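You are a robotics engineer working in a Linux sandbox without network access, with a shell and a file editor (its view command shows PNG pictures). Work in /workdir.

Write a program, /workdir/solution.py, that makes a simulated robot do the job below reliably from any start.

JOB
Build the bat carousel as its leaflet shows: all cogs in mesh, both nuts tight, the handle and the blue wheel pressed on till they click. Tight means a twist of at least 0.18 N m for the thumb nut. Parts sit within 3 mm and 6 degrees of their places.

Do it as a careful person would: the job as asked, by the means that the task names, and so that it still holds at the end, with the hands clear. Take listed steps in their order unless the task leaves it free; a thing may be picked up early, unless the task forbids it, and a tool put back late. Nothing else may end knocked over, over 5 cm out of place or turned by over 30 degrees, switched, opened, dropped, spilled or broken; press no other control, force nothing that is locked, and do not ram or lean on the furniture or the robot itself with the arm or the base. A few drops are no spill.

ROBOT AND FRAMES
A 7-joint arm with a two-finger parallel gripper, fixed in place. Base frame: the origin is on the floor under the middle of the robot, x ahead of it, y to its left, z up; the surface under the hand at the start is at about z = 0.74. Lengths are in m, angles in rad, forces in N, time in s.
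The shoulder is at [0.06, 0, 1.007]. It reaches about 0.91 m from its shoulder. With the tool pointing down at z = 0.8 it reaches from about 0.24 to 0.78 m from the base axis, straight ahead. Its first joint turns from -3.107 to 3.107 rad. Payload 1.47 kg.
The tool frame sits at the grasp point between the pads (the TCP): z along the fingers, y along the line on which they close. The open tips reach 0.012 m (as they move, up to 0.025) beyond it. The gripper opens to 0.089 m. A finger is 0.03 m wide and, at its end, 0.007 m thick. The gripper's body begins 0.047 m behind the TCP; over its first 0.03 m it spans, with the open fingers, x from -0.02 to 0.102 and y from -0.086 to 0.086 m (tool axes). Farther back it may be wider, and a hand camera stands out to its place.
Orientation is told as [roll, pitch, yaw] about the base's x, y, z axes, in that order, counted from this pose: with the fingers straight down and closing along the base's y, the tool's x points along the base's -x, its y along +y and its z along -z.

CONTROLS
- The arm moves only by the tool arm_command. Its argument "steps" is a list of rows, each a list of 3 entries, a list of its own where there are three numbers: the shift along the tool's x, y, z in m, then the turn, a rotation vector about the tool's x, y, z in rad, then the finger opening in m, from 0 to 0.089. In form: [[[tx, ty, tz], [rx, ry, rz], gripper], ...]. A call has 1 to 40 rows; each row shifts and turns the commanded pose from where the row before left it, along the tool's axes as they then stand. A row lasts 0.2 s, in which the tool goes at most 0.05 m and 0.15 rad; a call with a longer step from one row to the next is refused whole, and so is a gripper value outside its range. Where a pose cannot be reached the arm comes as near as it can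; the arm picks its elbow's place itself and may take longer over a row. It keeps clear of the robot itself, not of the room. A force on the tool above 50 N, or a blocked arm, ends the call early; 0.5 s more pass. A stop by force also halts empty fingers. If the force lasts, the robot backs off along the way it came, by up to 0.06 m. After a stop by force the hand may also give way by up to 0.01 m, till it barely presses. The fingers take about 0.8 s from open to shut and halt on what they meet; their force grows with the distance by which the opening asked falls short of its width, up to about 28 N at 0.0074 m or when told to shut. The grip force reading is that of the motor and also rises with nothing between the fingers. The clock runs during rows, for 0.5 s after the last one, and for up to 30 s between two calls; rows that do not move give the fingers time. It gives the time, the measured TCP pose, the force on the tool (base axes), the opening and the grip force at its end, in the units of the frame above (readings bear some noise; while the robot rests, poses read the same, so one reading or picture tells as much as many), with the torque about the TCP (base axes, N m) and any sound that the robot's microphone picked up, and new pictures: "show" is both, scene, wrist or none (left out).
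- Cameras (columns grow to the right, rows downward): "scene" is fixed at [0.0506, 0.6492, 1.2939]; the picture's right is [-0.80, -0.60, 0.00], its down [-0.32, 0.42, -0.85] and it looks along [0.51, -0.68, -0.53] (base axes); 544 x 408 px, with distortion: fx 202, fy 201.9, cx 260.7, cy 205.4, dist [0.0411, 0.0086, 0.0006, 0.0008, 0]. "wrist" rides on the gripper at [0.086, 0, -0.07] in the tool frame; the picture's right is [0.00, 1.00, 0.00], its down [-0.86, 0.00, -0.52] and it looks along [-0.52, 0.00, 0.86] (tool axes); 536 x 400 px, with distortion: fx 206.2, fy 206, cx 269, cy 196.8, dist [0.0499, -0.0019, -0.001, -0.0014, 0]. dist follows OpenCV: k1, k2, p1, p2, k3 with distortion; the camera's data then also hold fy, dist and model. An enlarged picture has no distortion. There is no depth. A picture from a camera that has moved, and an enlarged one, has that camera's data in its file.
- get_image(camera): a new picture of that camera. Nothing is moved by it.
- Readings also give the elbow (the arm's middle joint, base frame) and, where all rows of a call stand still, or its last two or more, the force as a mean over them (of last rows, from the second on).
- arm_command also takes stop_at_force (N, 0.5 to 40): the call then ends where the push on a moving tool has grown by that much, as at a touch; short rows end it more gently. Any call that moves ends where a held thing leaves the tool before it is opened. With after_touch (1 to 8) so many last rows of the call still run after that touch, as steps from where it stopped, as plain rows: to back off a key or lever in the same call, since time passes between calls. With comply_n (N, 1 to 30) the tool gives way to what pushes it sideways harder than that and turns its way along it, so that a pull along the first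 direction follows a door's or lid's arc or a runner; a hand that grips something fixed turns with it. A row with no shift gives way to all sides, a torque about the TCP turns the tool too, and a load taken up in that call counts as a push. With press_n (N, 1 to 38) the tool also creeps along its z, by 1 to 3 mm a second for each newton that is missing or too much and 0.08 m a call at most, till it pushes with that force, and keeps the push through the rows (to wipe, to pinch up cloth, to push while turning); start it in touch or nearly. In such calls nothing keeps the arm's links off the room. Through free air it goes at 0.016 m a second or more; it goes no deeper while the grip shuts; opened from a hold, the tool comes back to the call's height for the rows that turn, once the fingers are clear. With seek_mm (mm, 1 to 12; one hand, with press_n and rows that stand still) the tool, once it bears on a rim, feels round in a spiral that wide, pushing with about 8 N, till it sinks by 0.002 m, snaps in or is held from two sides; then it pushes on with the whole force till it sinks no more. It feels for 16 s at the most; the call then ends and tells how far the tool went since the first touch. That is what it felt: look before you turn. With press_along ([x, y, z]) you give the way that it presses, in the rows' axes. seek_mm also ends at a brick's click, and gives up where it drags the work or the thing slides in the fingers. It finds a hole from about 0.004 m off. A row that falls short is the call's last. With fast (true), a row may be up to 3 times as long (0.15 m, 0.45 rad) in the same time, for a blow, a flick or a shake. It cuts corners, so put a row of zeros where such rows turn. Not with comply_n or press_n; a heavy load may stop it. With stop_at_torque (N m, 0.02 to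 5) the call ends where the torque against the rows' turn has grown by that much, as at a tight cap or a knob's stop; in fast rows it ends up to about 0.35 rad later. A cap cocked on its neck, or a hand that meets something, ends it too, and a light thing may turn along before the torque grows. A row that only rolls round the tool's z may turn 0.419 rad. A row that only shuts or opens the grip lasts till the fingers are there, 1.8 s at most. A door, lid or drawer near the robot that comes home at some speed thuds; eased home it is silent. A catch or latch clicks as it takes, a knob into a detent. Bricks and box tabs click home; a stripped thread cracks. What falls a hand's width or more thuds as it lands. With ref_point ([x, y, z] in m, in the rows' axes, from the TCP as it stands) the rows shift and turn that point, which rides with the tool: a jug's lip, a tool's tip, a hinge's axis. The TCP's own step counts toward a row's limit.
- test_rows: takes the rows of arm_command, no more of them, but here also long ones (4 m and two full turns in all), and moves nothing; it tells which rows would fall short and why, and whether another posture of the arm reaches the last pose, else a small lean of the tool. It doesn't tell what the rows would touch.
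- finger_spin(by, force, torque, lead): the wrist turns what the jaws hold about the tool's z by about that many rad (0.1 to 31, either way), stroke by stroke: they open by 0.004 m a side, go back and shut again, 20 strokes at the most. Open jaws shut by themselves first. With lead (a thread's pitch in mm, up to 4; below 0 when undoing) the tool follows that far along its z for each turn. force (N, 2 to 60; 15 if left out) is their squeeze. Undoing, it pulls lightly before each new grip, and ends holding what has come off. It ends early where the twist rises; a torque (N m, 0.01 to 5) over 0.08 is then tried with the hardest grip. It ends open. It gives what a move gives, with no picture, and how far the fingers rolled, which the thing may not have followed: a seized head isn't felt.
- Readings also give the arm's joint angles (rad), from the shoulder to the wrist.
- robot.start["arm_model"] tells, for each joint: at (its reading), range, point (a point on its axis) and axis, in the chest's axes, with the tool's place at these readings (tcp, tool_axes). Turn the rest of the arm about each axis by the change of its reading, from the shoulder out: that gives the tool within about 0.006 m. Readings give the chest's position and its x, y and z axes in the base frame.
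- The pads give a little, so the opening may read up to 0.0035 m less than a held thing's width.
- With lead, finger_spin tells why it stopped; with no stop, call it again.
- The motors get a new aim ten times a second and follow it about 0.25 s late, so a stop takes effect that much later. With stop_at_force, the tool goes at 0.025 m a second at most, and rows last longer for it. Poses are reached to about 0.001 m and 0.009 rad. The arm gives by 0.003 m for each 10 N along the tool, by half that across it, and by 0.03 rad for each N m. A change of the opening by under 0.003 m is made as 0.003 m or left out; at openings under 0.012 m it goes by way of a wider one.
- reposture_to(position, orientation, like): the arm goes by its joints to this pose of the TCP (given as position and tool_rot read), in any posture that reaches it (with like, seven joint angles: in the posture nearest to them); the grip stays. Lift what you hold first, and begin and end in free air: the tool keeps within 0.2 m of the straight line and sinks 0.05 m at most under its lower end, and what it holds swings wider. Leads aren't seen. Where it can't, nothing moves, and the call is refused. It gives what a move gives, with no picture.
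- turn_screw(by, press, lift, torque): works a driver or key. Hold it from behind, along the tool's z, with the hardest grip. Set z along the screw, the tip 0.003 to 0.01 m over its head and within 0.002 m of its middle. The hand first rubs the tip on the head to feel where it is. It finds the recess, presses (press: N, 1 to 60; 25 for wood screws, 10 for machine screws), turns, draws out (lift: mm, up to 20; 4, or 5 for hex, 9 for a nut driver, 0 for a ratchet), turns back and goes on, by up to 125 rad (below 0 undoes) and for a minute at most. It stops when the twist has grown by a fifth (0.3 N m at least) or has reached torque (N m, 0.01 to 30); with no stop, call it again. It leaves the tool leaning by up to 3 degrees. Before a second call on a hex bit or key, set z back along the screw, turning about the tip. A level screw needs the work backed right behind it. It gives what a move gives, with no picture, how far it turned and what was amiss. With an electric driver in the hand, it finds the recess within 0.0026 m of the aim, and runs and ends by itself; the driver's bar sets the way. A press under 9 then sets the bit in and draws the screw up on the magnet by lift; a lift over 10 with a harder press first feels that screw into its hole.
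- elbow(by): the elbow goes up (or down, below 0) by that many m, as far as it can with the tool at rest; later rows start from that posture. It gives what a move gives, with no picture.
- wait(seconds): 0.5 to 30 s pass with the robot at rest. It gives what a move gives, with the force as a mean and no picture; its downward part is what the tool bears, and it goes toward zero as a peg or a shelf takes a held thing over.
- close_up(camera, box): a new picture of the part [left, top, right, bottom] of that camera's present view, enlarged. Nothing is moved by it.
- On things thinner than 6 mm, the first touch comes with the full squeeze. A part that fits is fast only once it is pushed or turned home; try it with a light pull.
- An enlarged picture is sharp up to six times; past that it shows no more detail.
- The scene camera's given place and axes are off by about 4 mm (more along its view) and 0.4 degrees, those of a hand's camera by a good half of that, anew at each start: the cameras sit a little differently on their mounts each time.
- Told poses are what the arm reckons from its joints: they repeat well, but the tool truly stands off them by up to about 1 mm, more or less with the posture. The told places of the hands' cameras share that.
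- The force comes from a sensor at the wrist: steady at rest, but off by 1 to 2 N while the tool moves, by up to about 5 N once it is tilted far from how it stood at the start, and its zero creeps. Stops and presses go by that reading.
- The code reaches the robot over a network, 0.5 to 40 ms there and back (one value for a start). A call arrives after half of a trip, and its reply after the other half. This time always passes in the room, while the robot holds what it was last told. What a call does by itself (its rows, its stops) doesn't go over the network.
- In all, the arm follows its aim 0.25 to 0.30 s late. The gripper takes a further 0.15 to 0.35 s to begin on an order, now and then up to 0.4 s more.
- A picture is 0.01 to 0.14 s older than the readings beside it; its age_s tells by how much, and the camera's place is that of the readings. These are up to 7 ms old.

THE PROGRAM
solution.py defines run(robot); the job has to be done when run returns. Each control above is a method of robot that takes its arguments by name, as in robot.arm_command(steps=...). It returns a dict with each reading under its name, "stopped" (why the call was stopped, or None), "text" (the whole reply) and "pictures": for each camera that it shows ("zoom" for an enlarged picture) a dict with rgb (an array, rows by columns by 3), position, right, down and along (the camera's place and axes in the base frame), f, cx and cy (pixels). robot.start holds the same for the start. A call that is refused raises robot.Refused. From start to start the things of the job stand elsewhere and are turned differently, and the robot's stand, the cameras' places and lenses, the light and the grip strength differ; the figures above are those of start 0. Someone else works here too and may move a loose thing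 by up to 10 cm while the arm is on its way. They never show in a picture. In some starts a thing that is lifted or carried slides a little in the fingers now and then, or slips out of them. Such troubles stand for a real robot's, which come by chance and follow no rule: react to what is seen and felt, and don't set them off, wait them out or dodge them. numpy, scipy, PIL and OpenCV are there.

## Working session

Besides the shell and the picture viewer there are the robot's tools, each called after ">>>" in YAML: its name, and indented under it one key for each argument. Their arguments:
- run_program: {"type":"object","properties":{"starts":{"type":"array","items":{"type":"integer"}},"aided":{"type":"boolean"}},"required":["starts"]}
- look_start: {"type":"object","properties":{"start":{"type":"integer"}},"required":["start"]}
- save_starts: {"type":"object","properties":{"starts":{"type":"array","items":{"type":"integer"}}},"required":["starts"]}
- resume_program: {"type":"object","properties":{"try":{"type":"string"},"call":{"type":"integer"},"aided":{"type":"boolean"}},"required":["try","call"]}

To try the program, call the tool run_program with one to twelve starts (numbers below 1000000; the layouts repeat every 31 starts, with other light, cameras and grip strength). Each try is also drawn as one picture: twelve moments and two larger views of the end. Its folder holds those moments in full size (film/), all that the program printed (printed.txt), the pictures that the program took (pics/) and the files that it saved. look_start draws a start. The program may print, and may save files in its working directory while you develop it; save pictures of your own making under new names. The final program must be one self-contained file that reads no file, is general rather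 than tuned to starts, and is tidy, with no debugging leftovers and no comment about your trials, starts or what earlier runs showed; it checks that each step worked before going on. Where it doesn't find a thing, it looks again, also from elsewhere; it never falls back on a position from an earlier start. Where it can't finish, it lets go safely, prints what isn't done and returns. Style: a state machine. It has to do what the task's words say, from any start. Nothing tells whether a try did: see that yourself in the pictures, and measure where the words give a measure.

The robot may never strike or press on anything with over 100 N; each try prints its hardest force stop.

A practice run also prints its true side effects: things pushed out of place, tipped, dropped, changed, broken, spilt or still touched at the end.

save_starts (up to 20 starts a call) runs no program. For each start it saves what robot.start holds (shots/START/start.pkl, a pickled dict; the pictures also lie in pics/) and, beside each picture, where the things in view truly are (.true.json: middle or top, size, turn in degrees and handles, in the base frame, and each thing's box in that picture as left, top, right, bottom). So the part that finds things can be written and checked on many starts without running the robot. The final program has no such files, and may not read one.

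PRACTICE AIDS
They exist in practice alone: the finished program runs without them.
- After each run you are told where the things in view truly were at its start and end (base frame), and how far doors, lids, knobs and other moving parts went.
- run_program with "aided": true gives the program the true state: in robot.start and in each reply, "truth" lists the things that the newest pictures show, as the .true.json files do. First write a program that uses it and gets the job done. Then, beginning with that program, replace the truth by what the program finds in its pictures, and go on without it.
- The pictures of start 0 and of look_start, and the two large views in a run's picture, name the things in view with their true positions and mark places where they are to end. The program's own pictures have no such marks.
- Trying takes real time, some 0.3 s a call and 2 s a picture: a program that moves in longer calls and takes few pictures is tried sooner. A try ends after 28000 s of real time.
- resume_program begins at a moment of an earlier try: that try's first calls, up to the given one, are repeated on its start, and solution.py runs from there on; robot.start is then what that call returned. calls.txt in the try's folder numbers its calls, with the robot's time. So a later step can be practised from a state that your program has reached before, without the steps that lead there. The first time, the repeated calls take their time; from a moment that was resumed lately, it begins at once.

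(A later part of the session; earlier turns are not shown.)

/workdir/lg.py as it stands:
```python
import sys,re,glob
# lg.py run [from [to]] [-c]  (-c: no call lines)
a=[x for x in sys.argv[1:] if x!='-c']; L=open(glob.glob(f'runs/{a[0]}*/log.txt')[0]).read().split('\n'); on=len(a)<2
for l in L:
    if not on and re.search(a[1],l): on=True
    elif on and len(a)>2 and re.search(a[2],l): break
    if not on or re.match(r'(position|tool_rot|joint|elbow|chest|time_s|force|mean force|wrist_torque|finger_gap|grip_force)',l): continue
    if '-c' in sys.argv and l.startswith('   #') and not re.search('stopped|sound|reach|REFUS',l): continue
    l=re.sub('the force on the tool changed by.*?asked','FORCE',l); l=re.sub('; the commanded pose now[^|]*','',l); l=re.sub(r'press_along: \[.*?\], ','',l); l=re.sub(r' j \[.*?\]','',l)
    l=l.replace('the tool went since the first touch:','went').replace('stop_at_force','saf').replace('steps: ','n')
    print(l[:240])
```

>>> resume_program:
  try: "019_start0"
  call: 291
  aided: true

```text
start 0: the program ran to its end; ended at 1091 s after 80 calls; force stops 0; side effects: none; picture: runs/021_start0/film.png
truly, at the start (base frame, m): orange cog middle [0.683, 0.315, 0.776], turned 32.0 degrees; white cog middle [0.381, 0.181, 0.751], turned -121.0 degrees; green cog middle [0.497, 0.354, 0.751], turned -109.0 degrees; purple cog middle [0.74, -0.011, 0.779], turned 132.0 degrees; spacer pillar middle [0.738, 0.233, 0.761], turned -136.0 degrees; spacer pillar middle [0.714, 0.046, 0.761], turned 85.0 degrees; bridge bar middle [0.668, -0.03, 0.763], turned -90.0 degrees; flying bat middle [0.693, -0.19, 0.772], turned -90.0 degrees; flying bat middle [0.693, -0.322, 0.772], turned -90.0 degrees; thumb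 nut middle [0.483, -0.342, 0.756], turned -102.0 degrees; thumb nut middle [0.46, -0.215, 0.751], turned 88.0 degrees; winding handle middle [0.751, -0.173, 0.757], turned 3.0 degrees; bat wheel middle [0.564, -0.258, 0.768], turned -70.0 degrees; carousel plinth middle [0.543, -0.03, 0.782], turned -90.0 degrees; bat carousel board middle [0.618, -0.03, 0.75], turned -90.0 degrees
truly, at the end (base frame, m): orange cog middle [0.543, 0.028, 0.802], turned 22.0 degrees; white cog middle [0.543, -0.012, 0.783], turned 180.0 degrees; green cog middle [0.544, -0.048, 0.783], turned -141.0 degrees; purple cog middle [0.544, -0.087, 0.802], turned 134.0 degrees; bridge bar middle [0.544, -0.03, 0.8], turned -90.0 degrees; thumb nut middle [0.543, 0.075, 0.811], turned 160.0 degrees; winding handle middle [0.532, 0.024, 0.838], turned 22.0 degrees; bat wheel middle [0.564, -0.258, 0.768], turned -70.0 degrees; carousel plinth middle [0.543, -0.03, 0.782], turned -90.0 degrees; bat carousel board middle [0.618, -0.03, 0.75], turned -90.0 degrees; bat carousel leaflet middle [0.898, -0.032, 0.873], turned -90.0 degrees
choose: the handle can't be reached
choose: the handle can't be reached
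choose: the handle can't be reached
choose: the handle can't be reached
Not done: handle, wheel, bat, bat, bat
parts 9 cpu 32
```

```bash
cd /workdir && python3 lg.py 021 "choose .call 30" | cut -c1-220 | head -60
```

```text
== choose (call 304) handle direct=True w38 open52 cost 9.47 lean 30->60 tip [ 9.85 -3.24  0.34] cpu 0.3
== pick handle (after call 304)
   #305 arm {n29, sum: [1.1, 14.6, -4.8], g: 52.3} -> [0.5338, 0.192, 0.82] F [-1.3, -0.6, -0.7] gap 0.052 
  shown handle [-256.4 0.5 -12.8] tilt 90.1 head -84.1 0.83/218 pic 306 true [0, 0, 0] tilt 90 yaw 173
   #307 arm {n5, sum: [0.7, 0.6, 15.3], g: 52.3} -> [0.5347, 0.1996, 0.807] F [-1.2, -0.3, -0.4] gap 0.052 
   #308 arm {n13, saf: 5, sum: [-0.1, -0.2, 30.0], g: 52.3} -> [0.5339, 0.2153, 0.7813] F [-1.3, -0.7, -0.5] gap 0.052 
   #309 arm {n2, sum: [0.0, 0.0, 0.0], g: 26.3} -> [0.534, 0.2152, 0.7815] F [-1.1, -0.7, -0.2] gap 0.0379 
   #310 arm {n4, saf: 12, sum: [7.5, -0.1, -13.0], g: 26.3} -> [0.534, 0.2148, 0.7963] F [-1.6, -0.6, -1.1] gap 0.0379 
   #311 arm {n6, sum: [17.5, -0.3, -30.3], g: 26.3} -> [0.5344, 0.2148, 0.8315] F [-0.9, -0.5, -1.2] gap 0.0379 
grip kept [ 0.37 -0.12  0.01] [ 0.27 -0.48  0.47]
  shown handle [-256.2 1.0 37.4] tilt 89.6 head -84.8 0.78/212 pic 312 true [0, 1, 0] tilt 90 yaw 174
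== put_on handle (after call 312)
   #313 arm {n20, sum: [-117.9, 11.1, -7.8], g: 26.3} -> [0.5384, 0.0513, 0.8722] F [-1.4, -0.4, -1.0] gap 0.0379 
grip kept [-0.04  0.02  0.02] [-0.05 -0.21 -0.22]
  shown handle [-56.6 1.0 88.9] tilt 0.3 head -89.9 0.83/212 pic 314 true [1, 0, 0] tilt 1 yaw 180
site change [-1.89 -0.25 -0.03] -0.34 [  0.54 243.52]
base change [-1.03  0.29 -0.07] -22.54 [  0.69 194.45]
   square [0.58 0.53 0.68 0.48]
   #317 arm {n8, sum: [15.4, -11.4, 13.1], g: 26.3} -> [0.5264, 0.0481, 0.8525] F [-1.3, -0.9, -1.0] gap 0.0379 
   #318 arm {n1, sum: [4.2, 0.1, 2.9], g: 26.3} -> [0.5265, 0.0476, 0.8472] F [-1.3, -0.6, -0.9] gap 0.0379 
   #319 arm {n11, saf: 4, sum: [9.9, 0.0, 5.9], g: 26.3} -> [0.5267, 0.0476, 0.8354] F [-1.4, -0.6, -0.5] gap 0.0379 
   left -1.84
   #320 arm {n2, sum: [0.0, 0.0, 0.0], g: 44.3} -> [0.5267, 0.0478, 0.8356] F [-1.5, -0.8, -0.6] gap 0.0444 
   #321 arm {n8, sum: [0.0, 0.0, -45.0], g: 44.3} -> [0.5166, 0.0843, 0.8585] F [-1.5, -0.8, -1.1] gap 0.0444 
== check handle (after call 321)
  shown handle [-57.5 0.0 53.3] tilt 5.1 head -67.6 0.84/194 pic 322 true [0, 1, 0] tilt 6 yaw 180
== find handle (after call 322)
   #323 arm {n37, sum: [-25.5, 96.2, -122.5], g: 89.0} -> [0.5332, 0.0138, 1.0504] F [-1.1, -0.5, -0.9] gap 0.0888 
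   #326 arm {n19, sum: [-78.1, -10.6, 129.0], g: 89.0} -> [0.4949, 0.0708, 0.9112] F [-1.4, -0.6, -0.7] gap 0.0888 
   #328 arm {n18, sum: [61.5, 38.0, 4.0], g: 89.0} -> [0.5347, 0.0047, 0.9095] F [-1.1, -0.7, -0.6] gap 0.0888 
  shown handle [-71.6 10.9 27.6] tilt 89.2 head -106.8 0.46/199 pic 329 true [-6, -20, 49] tilt 6 yaw -141
TROUBLE the handle can't be reached
== recover handle (after call 329)
   #330 arm {n3, sum: [0.0, 0.0, 0.0], g: 89.0} -> [0.5347, 0.0047, 0.9095] F [-1.2, -0.8, -0.5] gap 0.0888 
   #331 arm {n6, sum: [-7.6, -0.5, -30.5], g: 89.0} -> [0.5313, 0.0046, 0.9416] F [-1.2, -0.5, -0.7] gap 0.0888 
== find handle (after call 331)
   #332 arm {n9, sum: [-40.0, -21.7, -103.6], g: 89.0} -> [0.5402, 0.0349, 1.0506] F [-1.2, -1.0, -0.9] gap 0.0888 
   #335 arm {n18, sum: [-66.0, 11.3, 129.9], g: 89.0} -> [0.4935, 0.0637, 0.9111] F [-1.2, -0.7, -0.6] gap 0.0888 
   #337 arm {n18, sum: [60.6, 38.1, 3.9], g: 89.0} -> [0.5312, -0.002, 0.9094] F [-1.1, -0.6, -0.4] gap 0.0888 
  NOT shown handle [-68.6 10.6 26.9] tilt 87.8 head -71.5 0.47/117 pic 338 true [-6, -11, 50] tilt 6 yaw -176
  shown handle [-67.1 10.2 20.2] tilt 85.3 head -53.3 0.48/63 pic 338 true [-5, -7, 54] tilt 6 yaw 165
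TROUBLE the handle can't be reached
== recover handle (after call 338)
   #339 arm {n3, sum: [-0.0, 0.0, 0.0], g: 89.0} -> [0.5312, -0.0019, 0.9095] F [-1.1, -0.5, -0.4] gap 0.0888 
   #340 arm {n6, sum: [-7.7, -0.4, -30.3], g: 89.0} -> [0.5287, -0.0022, 0.9409] F [-1.3, -0.8, -0.9] gap 0.0888 
== find handle (after call 340)
   #341 arm {n9, sum: [-33.2, -21.0, -104.7], g: 89.0} -> [0.5388, 0.0218, 1.05] F [-0.8, -0.7, -0.8] gap 0.0888 
   #344 arm {n19, sum: [-75.6, -0.3, 128.7], g: 89.0} -> [0.4939, 0.0674, 0.9115] F [-1.3, -0.9, -0.3] gap 0.0888 
   #346 arm {n17, sum: [60.5, 37.9, 4.3], g: 89.0} -> [0.5326, 0.0022, 0.9101] F [-1.1, -0.1, -0.6] gap 0.0888 
   #347 elbow {by: 0.1} -> [0.5325, 0.0023, 0.9101] F [-0.9, -0.3, -0.8] gap 0.0888 out of reach, approached as far as the arm can: row 1
  shown handle [-59.5 10.9 30.1] tilt 90.0 head -89.5 0.45/200 pic 348 true [-7, -5, 47] tilt 6 yaw -158
TROUBLE the handle can't be reached
== recover handle (after call 348)
   #349 arm {n3, sum: [-0.0, 0.0, 0.0], g: 89.0} -> [0.5325, 0.0022, 0.9101] F [-1.0, -0.3, -0.8] gap 0.0888 
   #350 arm {n6, sum: [-7.6, -0.6, -29.9], g: 89.0} -> [0.5305, 0.0019, 0.9408] F [-1.3, -0.1, -0.5] gap 0.0888 
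== find handle (after call 350)
   #351 arm {n9, sum: [-28.1, -19.2, -105.5], g: 89.0} -> [0.5397, 0.0206, 1.0502] F [-1.1, -0.7, -0.6] gap 0.0888 
   #354 arm {n19, sum: [-77.4, -0.8, 128.1], g: 89.0} -> [0.4933, 0.0672, 0.9111] F [-1.4, -0.7, -0.2] gap 0.0888 
   #356 arm {n17, sum: [60.9, 37.1, 4.0], g: 89.0} -> [0.5331, 0.003, 0.9107] F [-1.2, -0.3, -0.4] gap 0.0888 
   #357 elbow {by: 0.1} -> [0.5332, 0.0031, 0.9108] F [-1.1, -0.3, -0.3] gap 0.0888 out of reach, approached as far as the arm can: row 1
```

```bash
cd /workdir && wc -l src/*.py dev_*.py && cat build.sh && cat src/10_geom.py src/15_models.py
```

```text
   188 src/10_geom.py
   124 src/15_models.py
   170 src/20_arm.py
   114 src/25_world.py
   204 src/30_vision.py
   190 src/35_plan.py
   203 src/40_eye.py
   173 src/50_scout.py
   102 src/60_seats.py
   398 src/70_job.py
    41 dev_collect.py
    66 dev_log.py
    53 dev_run.py
  2026 total
#!/bin/bash
# build.sh [extra.py ...]      dev build;   RES=runs/X/state_N.pkl build.sh   resume build;   build.sh final
cd /workdir
if [ "$1" = final ]; then cat src/*.py > solution.py; else
cat src/*.py dev_log.py dev_run.py "$@" > solution.py
[ -n "$RES" ] && python3 -c "
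import pickle,base64,re
d=pickle.load(open('$RES','rb')); d['n']=int(re.search(r'state_(\d+)','$RES').group(1)); print('RESUME =',repr(base64.b64encode(pickle.dumps(d)).decode()))" >> solution.py
fi
python3 -c "import solution" && wc -l solution.py
import collections
import dataclasses
import enum
import functools
import itertools
import math

import cv2
import numpy as np
from scipy.spatial import ConvexHull, cKDTree
from scipy.spatial.transform import Rotation

MM = 0.001
DEG = math.pi / 180
X, Y, Z = np.eye(3)
DOWN = np.diag([-1.0, 1.0, -1.0])       # the tool's axes at roll = pitch = yaw = 0


# ---------------------------------------------------------------- geometry

def unit(v):
    return v / (np.linalg.norm(v, axis=-1, keepdims=True) + 1e-15)


def turn(vector):
    """Rotation matrix of a rotation vector."""
    return Rotation.from_rotvec(vector).as_matrix()


def turn_of(matrix):
    return Rotation.from_matrix(matrix).as_rotvec()


def angle(a, b):
    return math.acos(np.clip(unit(a) @ unit(b), -1, 1))


def swing(a, b):
    """The shortest rotation that takes direction a to direction b."""
    axis = np.cross(a, b)
    if np.linalg.norm(axis) < 1e-9:
        axis = np.cross(a, X if abs(a[0]) < 0.9 else Y)
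    return turn(unit(axis) * angle(a, b))


def wrap(value, period=2 * math.pi):
    return (value + period / 2) % period - period / 2


class Pose:
    """A frame: its origin p and its axes, the columns of R."""

    def __init__(self, p=(0, 0, 0), R=np.eye(3)):
        self.p, self.R = np.array(p, float), np.array(R, float)

    def __call__(self, points):
        return np.asarray(points) @ self.R.T + self.p

    def __matmul__(self, other):
        return Pose(self(other.p), self.R @ other.R)

    def inverse(self):
        return Pose(-self.p @ self.R, self.R.T)

    def local(self, points):
        return (np.asarray(points) - self.p) @ self.R

    def shifted(self, by):
        return Pose(self.p + by, self.R)

    def spun(self, by):
        """The same frame, turned about its own z."""
        return Pose(self.p, self.R @ turn(Z * by))

    @property
    def axis(self):
        return self.R[:, 2]

    @property
    def tilt(self):
        return angle(self.axis, Z)

    @property
    def heading(self):
        R = swing(self.axis, Z) @ self.R
        return math.atan2(R[1, 0], R[0, 0])


def turned(a, b):
    """The angle between the axes of two poses."""
    return np.linalg.norm(turn_of(a.R.T @ b.R))


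def blend(a, b, share):
    return Pose(a.p + share * (b.p - a.p), a.R @ turn(share * turn_of(a.R.T @ b.R)))


def lathe(profile, sides=32, at=(0, 0, 0), phase=0.0):
    """A solid from (radius, height) pairs that run out along the foot, up, and in along the top."""
    a = phase + np.arange(sides) * 2 * math.pi / sides
    return np.array([np.c_[r * np.cos(a), r * np.sin(a), np.full(sides, z)] for r, z in profile]) + at


def rod(r, z0, z1, **shape):
    return lathe([(0, z0), (r, z0), (r, z1), (0, z1)], **shape)


def tube(bore, r, z0, z1, **shape):
    return lathe([(bore, z0), (r, z0), (r, z1), (bore, z1)], **shape)


def prism(outline, z0, z1, hub=None):
    """A solid from a counter-clockwise outline, all of which is in sight of hub."""
    outline = np.array(outline, float)
    core = np.broadcast_to(outline.mean(0) if hub is None else hub, outline.shape)
    rings = ((core, z0), (outline, z0), (outline, z1), (core, z1))
    return np.array([np.c_[ring, np.full(len(ring), z)] for ring, z in rings])


def block(x0, x1, y0, y1, z0, z1):
    return prism([(x0, y0), (x1, y0), (x1, y1), (x0, y1)], z0, z1)


class Mesh:
    """Solids (given in mm) as faces that hide things and as points on the edges that a camera may see."""

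    def __init__(self, solids, spacing=1.0):
        quads, ends, faces, inner, count = [], [], [], [], 0
        for solid in solids:
            a = solid * MM
            b = np.roll(a, -1, 1)
            quads.append(np.stack([a, b, np.roll(b, -1, 0), np.roll(a, -1, 0)], 2).reshape(-1, 4, 3))
            core = np.linalg.norm(np.cross(a, b).sum(1), axis=1) < 1e-9
            inner.append(np.repeat(core & np.roll(core, -1), a.shape[1]))
            index = count + np.arange(a.shape[0] * a.shape[1]).reshape(a.shape[:2])
            count += index.size
            for other, way in ((b, 0), (np.roll(a, -1, 0), 1)):
                ends.append(np.stack([a, other], 2).reshape(-1, 2, 3))
                faces.append(np.stack([index, np.roll(index, 1, way)], 2).reshape(-1, 2))
        self.quads, ends, faces = np.concatenate(quads), np.concatenate(ends), np.concatenate(faces)
        across = np.cross(self.quads[:, 2] - self.quads[:, 0], self.quads[:, 3] - self.quads[:, 1])
        self.areas = np.linalg.norm(across, axis=1) / 2 * ~np.concatenate(inner)
        self.normals = unit(across) * (self.areas > 1e-12)[:, None]
        self.offsets = np.sum(self.normals * self.quads[:, 0], 1)
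        length = np.linalg.norm(ends[:, 1] - ends[:, 0], axis=1)
        bend = np.sum(self.normals[faces[:, 0]] * self.normals[faces[:, 1]], 1)
        real = (length > 0.2 * MM) & (bend < 0.9999) & (self.areas[faces].min(1) > 1e-12)
        pieces = np.where(real, np.maximum(1, np.round(length / (spacing * MM))), 0).astype(int)
        edge = np.repeat(np.arange(len(ends)), pieces)
        along = (np.arange(len(edge)) - (np.cumsum(pieces) - pieces)[edge] + 0.5) / pieces[edge]
        self.points = ends[edge, 0] + along[:, None] * (ends[edge, 1] - ends[edge, 0])
        self.tangents = unit(ends[edge, 1] - ends[edge, 0])
        self.lengths = length[edge] / pieces[edge]
        self.faces = faces[edge]
        self.crease = bend[edge] < math.cos(33 * DEG)
        self.corners = np.unique(self.quads.reshape(-1, 3).round(5), axis=0)
        self.middle = (self.corners.min(0) + self.corners.max(0)) / 2
        self.radius = np.linalg.norm(self.corners - self.middle, axis=1).max()

    def surface(self, spacing):
        """Points spread over all faces, about spacing apart."""
        points = []
        for a, b, c, d in self.quads[self.areas > 1e-12]:
            u = np.linspace(0, 1, 2 + int(max(math.dist(a, b), math.dist(d, c)) / spacing))[:, None, None]
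            v = np.linspace(0, 1, 2 + int(max(math.dist(a, d), math.dist(b, c)) / spacing))[None, :, None]
            points.append(((a + u * (b - a)) * (1 - v) + (d + u * (c - d)) * v).reshape(-1, 3))
        points = np.concatenate(points)
        return points[np.unique(np.round(points / (0.7 * spacing)), axis=0, return_index=True)[1]]

    def hides(self, points, eye):
        """Which points lie behind this mesh, seen from eye (all in the mesh's frame)."""
        front = self.normals @ eye - self.offsets > 1e-9
        corners = (self.quads[front] - eye).astype(np.float32)
        rays = (points - eye).astype(np.float32)
        hit = points @ self.normals[front].T - self.offsets[front] < -0.1 * MM
        for k in range(4):
            hit &= rays @ np.cross(corners[:, k], corners[:, (k + 1) % 4]).T <= 0
        return hit.any(1)

    def edges(self, eye, most=None):
        """Indices of the edge points that can be seen from eye, and which of them are outline."""
        front = (self.normals @ eye - self.offsets > 0)[self.faces]
        outline = front[:, 0] != front[:, 1]
        index = np.flatnonzero(outline | (self.crease & front[:, 0]))
        if most and len(index) > most:
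            index = index[(np.arange(most) * len(index) / most).astype(int)]
        index = index[~self.hides(self.points[index], eye)]
        return index, outline[index]


# ---------------------------------------------------------------- the kit (sizes in mm)
# The site frame lies in the middle of the plinth's top: x runs along the pins, from the orange
# cog's to the purple cog's, and y runs away from the robot. A part's frame lies in its foot.

PINS = {"orange cog": -57.6, "white cog": -18.2, "green cog": 18.2, "purple cog": 57.6}
TEETH = {"orange cog": 16, "white cog": 10, "green cog": 14, "purple cog": 12}
STUDS = (-105.0, 105.0)
WASHER, PIN_TOP, STUD_TOP = 1.2, 19.2, 45.0
BOARD_TOP, TABLE_TOP = -21.8, -30.8
BAT_HOLDERS = ((160, 150), (226, 150), (292, 150))
WHEEL_HOLES = [90 * DEG, 210 * DEG, 330 * DEG]
WHEEL_HOLE_RADIUS = 21.5
LEAFLET_LEAN = 61.5 * DEG


def mark(r, z, x=0.0, y=0.0, **shape):
    """A hole's rim or a painted disc on a face."""
    return rod(r, z - 0.03, z + 0.03, at=(x, y, 0), **shape)


def plinth_solids():
    solids = [block(-124.2, 124.2, -49.5, 49.5, -15, 0)]
    for x in PINS.values():
        solids.append(rod(6, 0, WASHER, at=(x, 0, 0)))
        solids.append(lathe([(0, 0), (3, 0), (3, 18), (1.8, PIN_TOP), (0, PIN_TOP)], at=(x, 0, 0)))
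    for x in STUDS:
        solids.append(lathe([(0, 0), (4, 0), (4, 43.7), (3, STUD_TOP), (0, STUD_TOP)], at=(x, 0, 0)))
    return solids


def fixture_solids():
    """What is fixed to the board: bat holders, the wheel's holder, the bridge's rests, the plinth's guides."""
    def stand(x, y, half_x, half_y, height):
        return block(x - half_x, x + half_x, y - half_y, y + half_y, BOARD_TOP, BOARD_TOP + height)
    solids = [stand(x, y, 8.5, 8.5, 12) for x, y in BAT_HOLDERS]
    solids += [stand(280 + x, 55 + y, 14.6 - abs(x), 14.6 - abs(y), 12)
               for x, y in ((12.1, 0), (-12.1, 0), (0, 12.1), (0, -12.1))]
    solids += [stand(x, 125, 3, 23, 10) for x in (-70, 70)]
    return solids + [stand(x, y, 15, 15, 9) for x in (-116, 116) for y in (-41, 41)]


def leaflet_solids():
    return [block(-212, 212, 0, 303, -3, 0), block(-204, 204, 8, 270, -0.03, 0.03)]


def square_solid():
    return lathe([(0, 50), (4.97, 50), (4.97, 58.75), (3.25, 60), (0, 60)], 4, phase=45 * DEG)


def cog_solids(teeth, shaft):
    pitch = 1.5 * teeth
    flank = [(pitch - 3.75, 1.65), (pitch, 1.9), (pitch + 2.6, 0.75)]
    tooth = np.array([(r, -w, 0) for r, w in flank] + [(r, w, 0) for r, w in flank[::-1]])
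    outline = np.concatenate([tooth @ turn(Z * k * 2 * math.pi / teeth).T for k in range(teeth)])[:, :2]
    solids = [prism(outline, 0.15, 7.8), mark(3.4, 0.15)]
    if not shaft:
        return solids + [tube(3.4, 7.95, 7.8, 21.85)]
    return solids + [rod(7.95, 7.8, 21.85), rod(4.95, 21.85, 50), square_solid()]


def bat_solids():
    half = [(4.5, 32.2), (7.4, 30.5), (10.35, 35), (14.2, 32.8), (16.8, 38.4), (13.65, 44.7), (8.2, 46.2),
            (4.2, 40.6), (2.35, 40.7), (2, 45.6), (0.7, 42.9)]
    outline = np.array(half + [(-x, z) for x, z in half[::-1]])
    core = np.c_[np.clip(outline[:, 0], -13, 13), np.full(len(outline), 38)]
    rings = ((core, 2.45), (outline, 2.45), (outline, -2.45), (core, -2.45))
    wings = np.array([np.c_[ring[:, 0], np.full(len(ring), y), ring[:, 1]] for ring, y in rings])
    return [wings, rod(3, 0, 32.2)]


def handle_solids():
    knob = lathe([(0, 5.85), (6.5, 5.85), (6.5, 27.9), (4.4, 29.85), (0, 29.85)], at=(22.9, 0, 0))
    return [rod(8.9, 0, 13.9), block(7.5, 27.5, -5.5, 5.5, 0, 5.85), knob, mark(5.6, 0, sides=4, phase=45 * DEG)]


def wheel_solids():
    holes = [mark(3.5, 37.85, WHEEL_HOLE_RADIUS * math.cos(a), WHEEL_HOLE_RADIUS * math.sin(a)) for a in WHEEL_HOLES]
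    return [rod(29, 23.2, 37.85, sides=24), rod(8, 0, 23.2), mark(11, 37.85)] + holes


def bridge_solids():
    holes = [(6, PINS["orange cog"]), (6, PINS["purple cog"])] + [(4.8, x) for x in STUDS]
    return [block(-120, 120, -10.95, 10.95, 0.1, 7.85)] + [mark(r, z, x) for r, x in holes for z in (0.1, 7.85)]


SOLIDS = {
    "orange cog": cog_solids(16, True), "white cog": cog_solids(10, False),
    "green cog": cog_solids(14, False), "purple cog": cog_solids(12, True),
    "spacer": [tube(4.5, 8.95, 0.1, 24.85)], "bridge": bridge_solids(),
    "nut": [tube(4.5, 13.9, 4.8, 13.8, sides=12), tube(4, 8, 0, 4.8)],
    "handle": handle_solids(), "wheel": wheel_solids(), "bat": bat_solids(),
}
MESHES = {kind: Mesh(solids) for kind, solids in SOLIDS.items()}
SKETCHES = {kind: Mesh(solids, 2.0) for kind, solids in SOLIDS.items()}
CLOUDS = {kind: mesh.surface(3 * MM) for kind, mesh in MESHES.items()}
PLINTH, FIXTURES, LEAFLET = Mesh(plinth_solids()), Mesh(fixture_solids()), Mesh(leaflet_solids(), 3.0)
SQUARE = Mesh([square_solid()], 0.5)
SHAFTS = {"handle": "orange cog", "wheel": "purple cog"}

# The parts in the order of the leaflet's steps.
KIT = ["orange cog", "white cog", "green cog", "purple cog", "spacer", "spacer", "bridge", "nut", "nut",
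       "handle", "wheel", "bat", "bat", "bat"]

# The turn about its axis after which a part looks the same.
PERIODS = {**{kind: 360 / teeth for kind, teeth in TEETH.items()},
           "spacer": 15, "bridge": 180, "nut": 30, "handle": 360, "wheel": 120, "bat": 180}


class Thing:
    """A part of the kit and where it was last seen."""

    def __init__(self, kind, pose):
        self.kind, self.pose, self.mesh = kind, pose, MESHES[kind]
        self.is_home = False            # whether it has clicked onto its shaft

    @property
    def middle(self):
        return self.pose(self.mesh.middle)

    @property
    def cloud(self):
        return self.pose(CLOUDS[self.kind])
```

```bash
cd /workdir && cat src/70_job.py
```

```text
# ---------------------------------------------------------------- handling a part

class Handler:
    """Takes a part, carries it and lets it down, and keeps track of how it sits in the fingers."""

    def __init__(self, scout):
        self.scout, self.arm, self.eye, self.world = scout, scout.arm, scout.eye, scout.world
        self.thing = None               # the part that is held
        self.grip = None                # its pose in the tool frame
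        self.width = 0.0                # its width between the pads

    def is_holding(self):
        return self.thing is not None and max(self.width - 5 * MM, 1.2 * MM) < self.arm.gap < self.width + 3 * MM

    def approach(self, tool):
        """Come in along the fingers, gently. Tells whether the hand got there."""
        arm = self.arm
        arm.glide(arm.line(tool.shifted(-tool.axis * 0.03), 0.02))
        arm.follow(arm.line(tool, 3 * MM) + [tool] * 2, stop_at_force=5)
        return math.dist(arm.pose.p, tool.p) < 2.5 * MM

    def withdraw(self):
        """Draw the hand back along its fingers."""
        aim = self.arm.aim
        self.arm.glide([aim.shifted(-aim.axis * back * MM) for back in (4, 12, 26, 45)])

    def take(self, thing, plan):
        """Close the fingers on a part and lift it."""
        arm = self.arm
        self.thing, self.width = thing, plan.width
        self.grip = arm.pose.inverse() @ thing.pose
        self.grip.p[1] -= (self.grip @ plan.hold).p[1]
        arm.set_opening(max(0, plan.width - 12 * MM))
        if not self.is_holding():
            self.release()
            raise Trouble(f"the fingers missed the {thing.kind}")
        if not arm.follow([arm.aim.shifted(Z * rise * MM) for rise in (2, 5, 10, 15)], stop_at_force=12):
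            if self.is_holding():
                self.release()
            raise Trouble(f"the {thing.kind} didn't come up")
        arm.glide([arm.aim.shifted(Z * rise * MM) for rise in (15, 35)])
        self.measure()

    def measure(self):
        """See how the part sits in the fingers.

        One picture doesn't tell depth, so a part either sits as deep as before or has slid straight down.
        """
        thing, mesh = self.thing, self.thing.mesh
        thing.pose = self.arm.pose @ self.grip
        if not self.is_holding():
            raise Trouble(f"the {thing.kind} has slipped out")
        view = self.eye.look(thing.middle, mesh.radius + 6 * MM)
        tool, before = view.tool, view.tool @ self.grip
        across = tool.R[:, 1]
        down = unit(across * across[2] - Z)
        pads = Pose(tool((0, 0, tip_reach(self.width) - 8 * MM)), np.c_[np.cross(across, down), across, down])
        starts = [pads @ Pose(Z * slide * MM, turn(Y * pivot * DEG)) @ pads.inverse() @ before
                  for slide in (0, 3, 6, 9) for pivot in (-20, -10, 0, 10, 20)]
        slid = best_fit([view], mesh, starts, (2, 1, 0.5), (0.15, 0.5, 5, 2, 8, 5), pads.R)
        kept = fit([view], mesh, before, (2, 1, 0.5), (1, 0.5, 0.1, 2, 4, 5), tool.R)
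        is_kept = (math.dist(kept(mesh.middle), before(mesh.middle)) < 1.2 * MM
                   and evidence([view], mesh, kept) > 0.75 * evidence([view], mesh, slid))
        thing.pose = kept if is_kept else slid
        note("grip", "kept" if is_kept else "SLID", tool.R.T @ (thing.middle - before(mesh.middle)) / MM, tool.R.T @ turn_of(thing.pose.R @ before.R.T) / DEG)
        if not self.scout.is_shown(thing, [view], 0.33):
            raise Trouble(f"the {thing.kind} isn't seen in the fingers")
        self.grip = tool.inverse() @ thing.pose

    def tool_at(self, place, above=0.0):
        """The tool's pose with the part so far above a place."""
        return place.shifted(Z * above) @ self.grip.inverse()

    def carry(self, place, above):
        corners = self.grip(self.thing.mesh.corners)
        load = np.array([corners.min(0), corners.max(0)])
        self.scout.travel(self.tool_at(place, above), held=self.thing, load=load)

    def lower(self, level, force):
        """Let the part down, a little past a level, till it bears on something. Returns the height left."""
        goal = self.arm.aim.shifted(Z * (level - 1.5 * MM - (self.arm.aim @ self.grip).p[2]))
        self.arm.follow(self.arm.line(goal, 1.25 * MM) + [goal], stop_at_force=force)
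        self.thing.pose = self.arm.pose @ self.grip
        if not self.is_holding():
            raise Trouble(f"the {self.thing.kind} has slipped out")
        note("   left", (self.thing.pose.p[2] - level) / MM)
        return self.thing.pose.p[2] - level

    def slide_on(self, level):
        """Let the part down onto its pin or into its hole; where it bears on a rim, feel for the way in."""
        left = self.lower(level, 4)
        while left > 2 * MM:
            self.arm.press(8, seek_mm=3)
            before, left = left, self.lower(level, 4)
            if left > max(before - 1.5 * MM, 2 * MM):
                return False
        return True

    def release(self):
        self.thing.pose, self.thing = self.arm.pose @ self.grip, None
        self.arm.set_opening(max(self.width, self.arm.gap) + 6 * MM)
        self.withdraw()


# ---------------------------------------------------------------- the job

MOST_TRIES = 9                          # for each step of the leaflet
THREAD_LEAD = 1.25
TIGHT = (0.26, 0.21)                    # twists to ask for, at first and if the fingers slip at that
PUSHES = (20, 30, 38)


class State(enum.Enum):
    SURVEY = "survey"
    CHOOSE = "choose"
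    PICK = "pick"
    SET_DOWN = "set_down"
    PUT_ON = "put_on"
    CHECK = "check"
    TIGHTEN = "tighten"
    PRESS = "press"
    TICK_OFF = "tick_off"
    FIND = "find"
    RECOVER = "recover"
    INSPECT = "inspect"
    GIVE_UP = "give_up"
    DONE = "done"


class Builder:
    """The state machine: each state is a method that returns the next state."""

    def __init__(self, robot):
        self.arm = Arm(robot)
        self.scout = Scout(self.arm)
        self.world = self.planner = self.carousel = self.handler = None
        self.thing = self.plan = None   # the part being worked on, and how
        self.direct = False             # whether the plan ends on the part's seat
        self.tries = collections.Counter()

    @property
    def step(self):
        return len(self.carousel.parts) if self.carousel else -1

    def run(self, state=State.SURVEY):
        while state is not State.DONE:
            try:
                state = getattr(self, state.value)()
            except (Trouble, self.arm.robot.Refused) as trouble:
                print(f"{state.value}: {trouble}")
                state = State.DONE if state is State.GIVE_UP else State.RECOVER
            if state in (State.CHOOSE, State.RECOVER):
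                self.tries[self.step] += 1
                if self.tries[self.step] > MOST_TRIES:
                    state = State.GIVE_UP

    # -- states

    def survey(self):
        side = -1 if self.tries[self.step] % 2 else 1
        survey = self.scout.sweep(side)
        if not self.scout.find_site(survey):
            raise Trouble("the plinth isn't found")
        self.world, self.planner = self.scout.world, self.scout.planner
        self.carousel, self.handler = Carousel(self.world), Handler(self.scout)
        self.scout.take_stock(survey, side, LOOKS)
        return State.CHOOSE

    def choose(self):
        """Take the leaflet's next step: choose a part for it and a way to hold it."""
        kind, self.thing = self.carousel.next_kind, None
        if kind is None:
            return State.INSPECT
        loose = [thing for thing in self.world.things if thing.kind == kind and thing not in self.carousel.parts]
        if not loose:
            return State.FIND
        for self.thing in loose:
            if self.carousel.seat_of(self.thing):
                return self.securing_state()
        depth, rest, most_lean = FITS[kind]
        seats = [(seat.shifted(Z * rest * MM), price) for seat, price in self.carousel.seats(kind)]
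        loose.sort(key=lambda thing: math.dist(thing.middle, seats[0][0].p))
        ways = (("seat", most_lean), ("upright", 55), ("seat", 61), ("side", 55))
        for (goal, lean), self.thing in itertools.product(ways, loose):
            self.direct = goal == "seat"
            places = seats if self.direct else self.resting_places(goal == "upright")
            self.plan = self.planner.best_transfer(self.thing, places, lean, (depth - rest + 30) * MM)
            if self.plan:
                return State.PICK
        raise Trouble(f"the {kind} can't be reached")

    def pick(self):
        thing, plan = self.thing, self.plan
        tool = thing.pose @ plan.hold
        self.planner.barred.append(tool)
        self.scout.travel(tool.shifted(-tool.axis * HOVER), plan.opening)
        if not self.scout.refit(thing, [thing.pose], (2, 2, 0.1, 0.5, 0.5, 4)):
            return State.FIND
        if not self.handler.approach(thing.pose @ plan.hold):
            self.handler.withdraw()
            raise Trouble(f"the fingers met something on their way to the {thing.kind}")
        self.handler.take(thing, plan)
        self.planner.barred.pop()
        return State.PUT_ON if self.direct else State.SET_DOWN

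    def set_down(self):
        """Put the part down on a free spot, to take it anew."""
        place = self.plan.place
        self.handler.carry(place, 22 * MM)
        self.handler.lower(place.p[2] - 4 * MM, 2)
        self.handler.release()
        self.thing.pose.p[2] = place.p[2]
        is_there = self.scout.refit(self.thing, [self.thing.pose], (2, 2, 0.1, 3, 3, 6))
        return State.CHOOSE if is_there and turned(self.thing.pose, place) < 10 * DEG else State.FIND

    def put_on(self):
        """Bring the part over its seat, and let it down onto it."""
        handler, arm, kind = self.handler, self.arm, self.thing.kind
        slide, rest = (FITS[kind][0] - FITS[kind][1]) * MM, FITS[kind][1] * MM
        place = self.plan.place
        for _ in range(6):
            handler.carry(place, slide + 28 * MM)
            handler.measure()
            self.measure_base(place)
            held = self.thing.pose
            place = min((seat.shifted(Z * rest) for seat, _ in self.carousel.seats(kind)),
                        key=lambda pose: turned(pose, held) + 100 * math.dist(pose.p[:2], held.p[:2]))
            if not self.planner.suits(handler.tool_at(place), [handler.width], self.world.cloud(self.thing), 0, slide):
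                raise Trouble(f"the {kind} sits badly in the fingers")
            arm.glide(arm.line(handler.tool_at(place, slide + 8 * MM), 0.02))
            arm.follow(arm.line(handler.tool_at(place, slide + 3 * MM), 0.02))
            if kind in STOP_AT:
                raise Trouble("stop")
            if handler.slide_on(place.p[2]):
                handler.release()
                return State.CHECK
            arm.follow(arm.line(Pose(np.r_[arm.aim.p[:2], handler.tool_at(place, slide + 8 * MM).p[2]], arm.aim.R), 0.01))
            if kind == "wheel":         # its square socket is hidden, and may lie in any of three ways
                handler.grip = handler.grip.spun(120 * DEG)
        raise Trouble(f"the {kind} doesn't go onto its seat")

    def check(self):
        """See whether the part has stayed on its seat."""
        if not self.scout.refit(self.thing, [self.thing.pose], (0.5, 0.5, 2, 1, 1, 6)):
            return State.FIND
        return self.securing_state() if self.carousel.seat_of(self.thing) else State.FIND

    def tighten(self):
        """Spin the nut down its stud till the twist is well over what makes it tight."""
        arm, nut = self.arm, self.thing
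        seat = self.carousel.seat_of(nut)
        tool = self.overhead(np.r_[seat.p[:2], nut.pose.p[2] + 3.2 * MM], nut.pose.heading + ROUND[1::2] * DEG, 0.027)
        self.scout.travel(tool.shifted(Z * HOVER), 0.039)
        if not self.handler.approach(tool):
            self.handler.withdraw()
            raise Trouble("the fingers don't get round the nut")
        left = (nut.pose.p[2] - seat.p[2] + 2 * MM) / (THREAD_LEAD * MM) * 2 * math.pi
        torque, is_tight = TIGHT[self.tries[self.step] > 3], False
        while left > 0.5 and not is_tight:
            reply = arm.call("finger_spin", by=min(left, 31), lead=THREAD_LEAD, torque=torque, force=20)
            is_tight = "torque asked" in (reply["stopped"] or "")
            left = 0 if reply["stopped"] else left - max(abs(reply["fingers rolled"]), 3)
        arm.opening = arm.gap
        self.handler.withdraw()
        starts = [Pose(seat.p + Z * up * MM).spun(a * DEG) for up in (0, 3, 6) for a in (0, 10, 20)]
        if not self.scout.refit(nut, starts, (0.5, 0.5, 2, 1, 1, 6)):
            return State.FIND
        return State.TICK_OFF if is_tight and nut.pose.p[2] < seat.p[2] + 2 * MM else State.CHOOSE

    def press(self):
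        """Push the part home on its shaft with the shut finger tips, till it clicks."""
        arm, thing = self.arm, self.thing
        top = thing.pose(np.array(PUSH_POINTS[thing.kind]) * MM)
        headings = thing.pose.heading + (np.array([90, 270]) if thing.kind == "handle" else ROUND) * DEG
        tool = self.overhead(top, headings, 0)
        self.scout.travel(tool.shifted(Z * HOVER), 0)
        arm.set_opening(0)
        self.handler.approach(tool.shifted(-Z * 3 * MM))
        for force in PUSHES:
            note("   tip z", (arm.pose.p[2] - tip_reach(0) - self.world.site.p[2]) / MM)
            arm.press(force, [arm.aim] * 6)
            if "click" in arm.reply["text"]:
                thing.is_home = True
                break
        note("   tip z", (arm.pose.p[2] - tip_reach(0) - self.world.site.p[2]) / MM)
        self.handler.withdraw()
        if not self.scout.refit(thing, [thing.pose, thing.pose.shifted(-Z * 3 * MM)], (0.5, 0.5, 2, 1, 1, 6)):
            return State.FIND
        return State.TICK_OFF if thing.is_home else State.CHOOSE

    def tick_off(self):
        self.carousel.parts.append(self.thing)
        return State.CHOOSE

    def find(self):
        """Look for the part that is needed next."""
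        near, thing, self.thing = None, self.thing, None
        if thing:
            self.world.things.remove(thing)
            near = np.r_[thing.middle[:2], min(thing.middle[2], self.world.floor(thing.middle) + 0.02)]
        self.scout.find_again(self.carousel.next_kind, near)
        return State.CHOOSE

    def recover(self):
        """After trouble: put down what is held, get the hand clear, and look again."""
        if self.world is None:
            return State.SURVEY
        self.arm.follow([self.arm.pose] * 3)
        if self.handler.is_holding():
            self.put_aside()
        elif self.handler.thing:
            self.thing.pose, self.handler.thing = self.arm.pose @ self.handler.grip, None
        self.rise()
        return State.FIND if self.thing else State.CHOOSE

    def inspect(self):
        """See that the bats, which stand loose, are still in their holes; then leave the carousel."""
        wheel = self.carousel.base("bat")
        self.scout.look_from(wheel.middle, 25, 0.06)
        self.rise()
        print("The carousel is built.")
        return State.DONE

    def give_up(self):
        print("Not done:", ", ".join(KIT[max(self.step, 0):]))
        if self.handler and self.handler.is_holding():
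            self.put_aside()
        self.rise()
        return State.DONE

    # -- what the states share

    def securing_state(self):
        """What is left to do for a part that is on its seat."""
        if self.thing.kind == "nut":
            return State.TIGHTEN
        return State.PRESS if self.thing.kind in SHAFTS else State.TICK_OFF

    def resting_places(self, upright):
        """Where the part may be set down, with prices; on its side, it is best taken from left or right."""
        kind, places = self.thing.kind, []
        for rank, spot in enumerate(self.planner.free_spots(self.thing)):
            if not upright:
                outward = unit(spot * [1, 1, 0])
                places += [(pose, 0.3 * rank + 2 * abs(pose.axis @ outward + 0.3)) for pose in side_poses(kind, spot)]
            elif kind != "bat":
                places += [(pose, 0.3 * rank) for pose in upright_poses(kind, spot)]
        return places

    def overhead(self, point, headings, opening):
        """The easiest free pose with the fingers straight down and their tips at a point."""
        tools = [Pose(point + Z * tip_reach(opening), tool_axes(heading)) for heading in headings]
        tools.sort(key=lambda tool: self.planner.awkwardness(tool.p[None], tool.R[None])[0])
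        for tool in tools:
            if self.planner.suits(tool, [opening], self.world.cloud(self.thing), MM, HOVER):
                return tool
        raise Trouble(f"there is no room for the hand over the {self.thing.kind}")

    def measure_base(self, place):
        """See where the plinth stands now, and how the part is turned that the held one has to meet."""
        world, eye, base = self.world, self.scout.eye, self.carousel.base(self.thing.kind)
        view = eye.look(np.r_[place.p[:2], world.site.p[2]], 0.09, world.screens()[:-2])
        site = fit([view], PLINTH, world.site, (1.5, 0.8, 0.5), (1, 1, 0.05, 0.02, 0.02, 0.3))
        note("site change", (site.p - world.site.p) / MM, (site.heading - world.site.heading) / DEG, np.array(match([view], PLINTH, site)))
        self.carousel.move(Pose(site.p, turn(Z * site.heading)))
        if base:
            view = eye.look(base.middle, base.mesh.radius + 3 * MM, world.screens(base))
            starts = [base.pose.spun(a * DEG) for a in (0, -7, 7, -14, 14)]
            pose = best_fit([view], base.mesh, starts, (1.5, 0.8, 0.5), (0.5, 0.5, 0.1, 0.3, 0.3, 5))
            note("base change", (pose.p - base.pose.p) / MM, (pose.heading - base.pose.heading) / DEG, np.array(match([view], base.mesh, pose)))
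            self.carousel.turn(base, squared([view], base.kind, pose) if self.thing.kind in SHAFTS else pose)

    def put_aside(self):
        """Let the held part down on a free spot, as it is; if there is no way there, right below."""
        handler, thing = self.handler, self.handler.thing
        thing.pose = self.arm.pose @ handler.grip
        foot = np.r_[thing.middle[:2], thing.cloud[:, 2].min()]
        for spot in self.planner.free_spots(thing):
            try:
                handler.carry(thing.pose.shifted(spot - foot), 35 * MM)
                break
            except Trouble:
                continue
        thing.pose = self.arm.pose @ handler.grip
        handler.lower(thing.pose.p[2] - thing.cloud[:, 2].min() + self.world.level(TABLE_TOP - 5), 2)
        handler.release()

    def rise(self):
        """Take the hand up, well clear of everything."""
        aim = self.arm.aim
        height = max(0, (self.world.level(170) if self.world else 1.0) - aim.p[2])
        self.arm.glide(self.arm.line(aim.shifted(Z * height - unit(aim.p * [1, 1, 0]) * 0.1 * height), 0.03))


def run(robot):
    Builder(robot).run()
```

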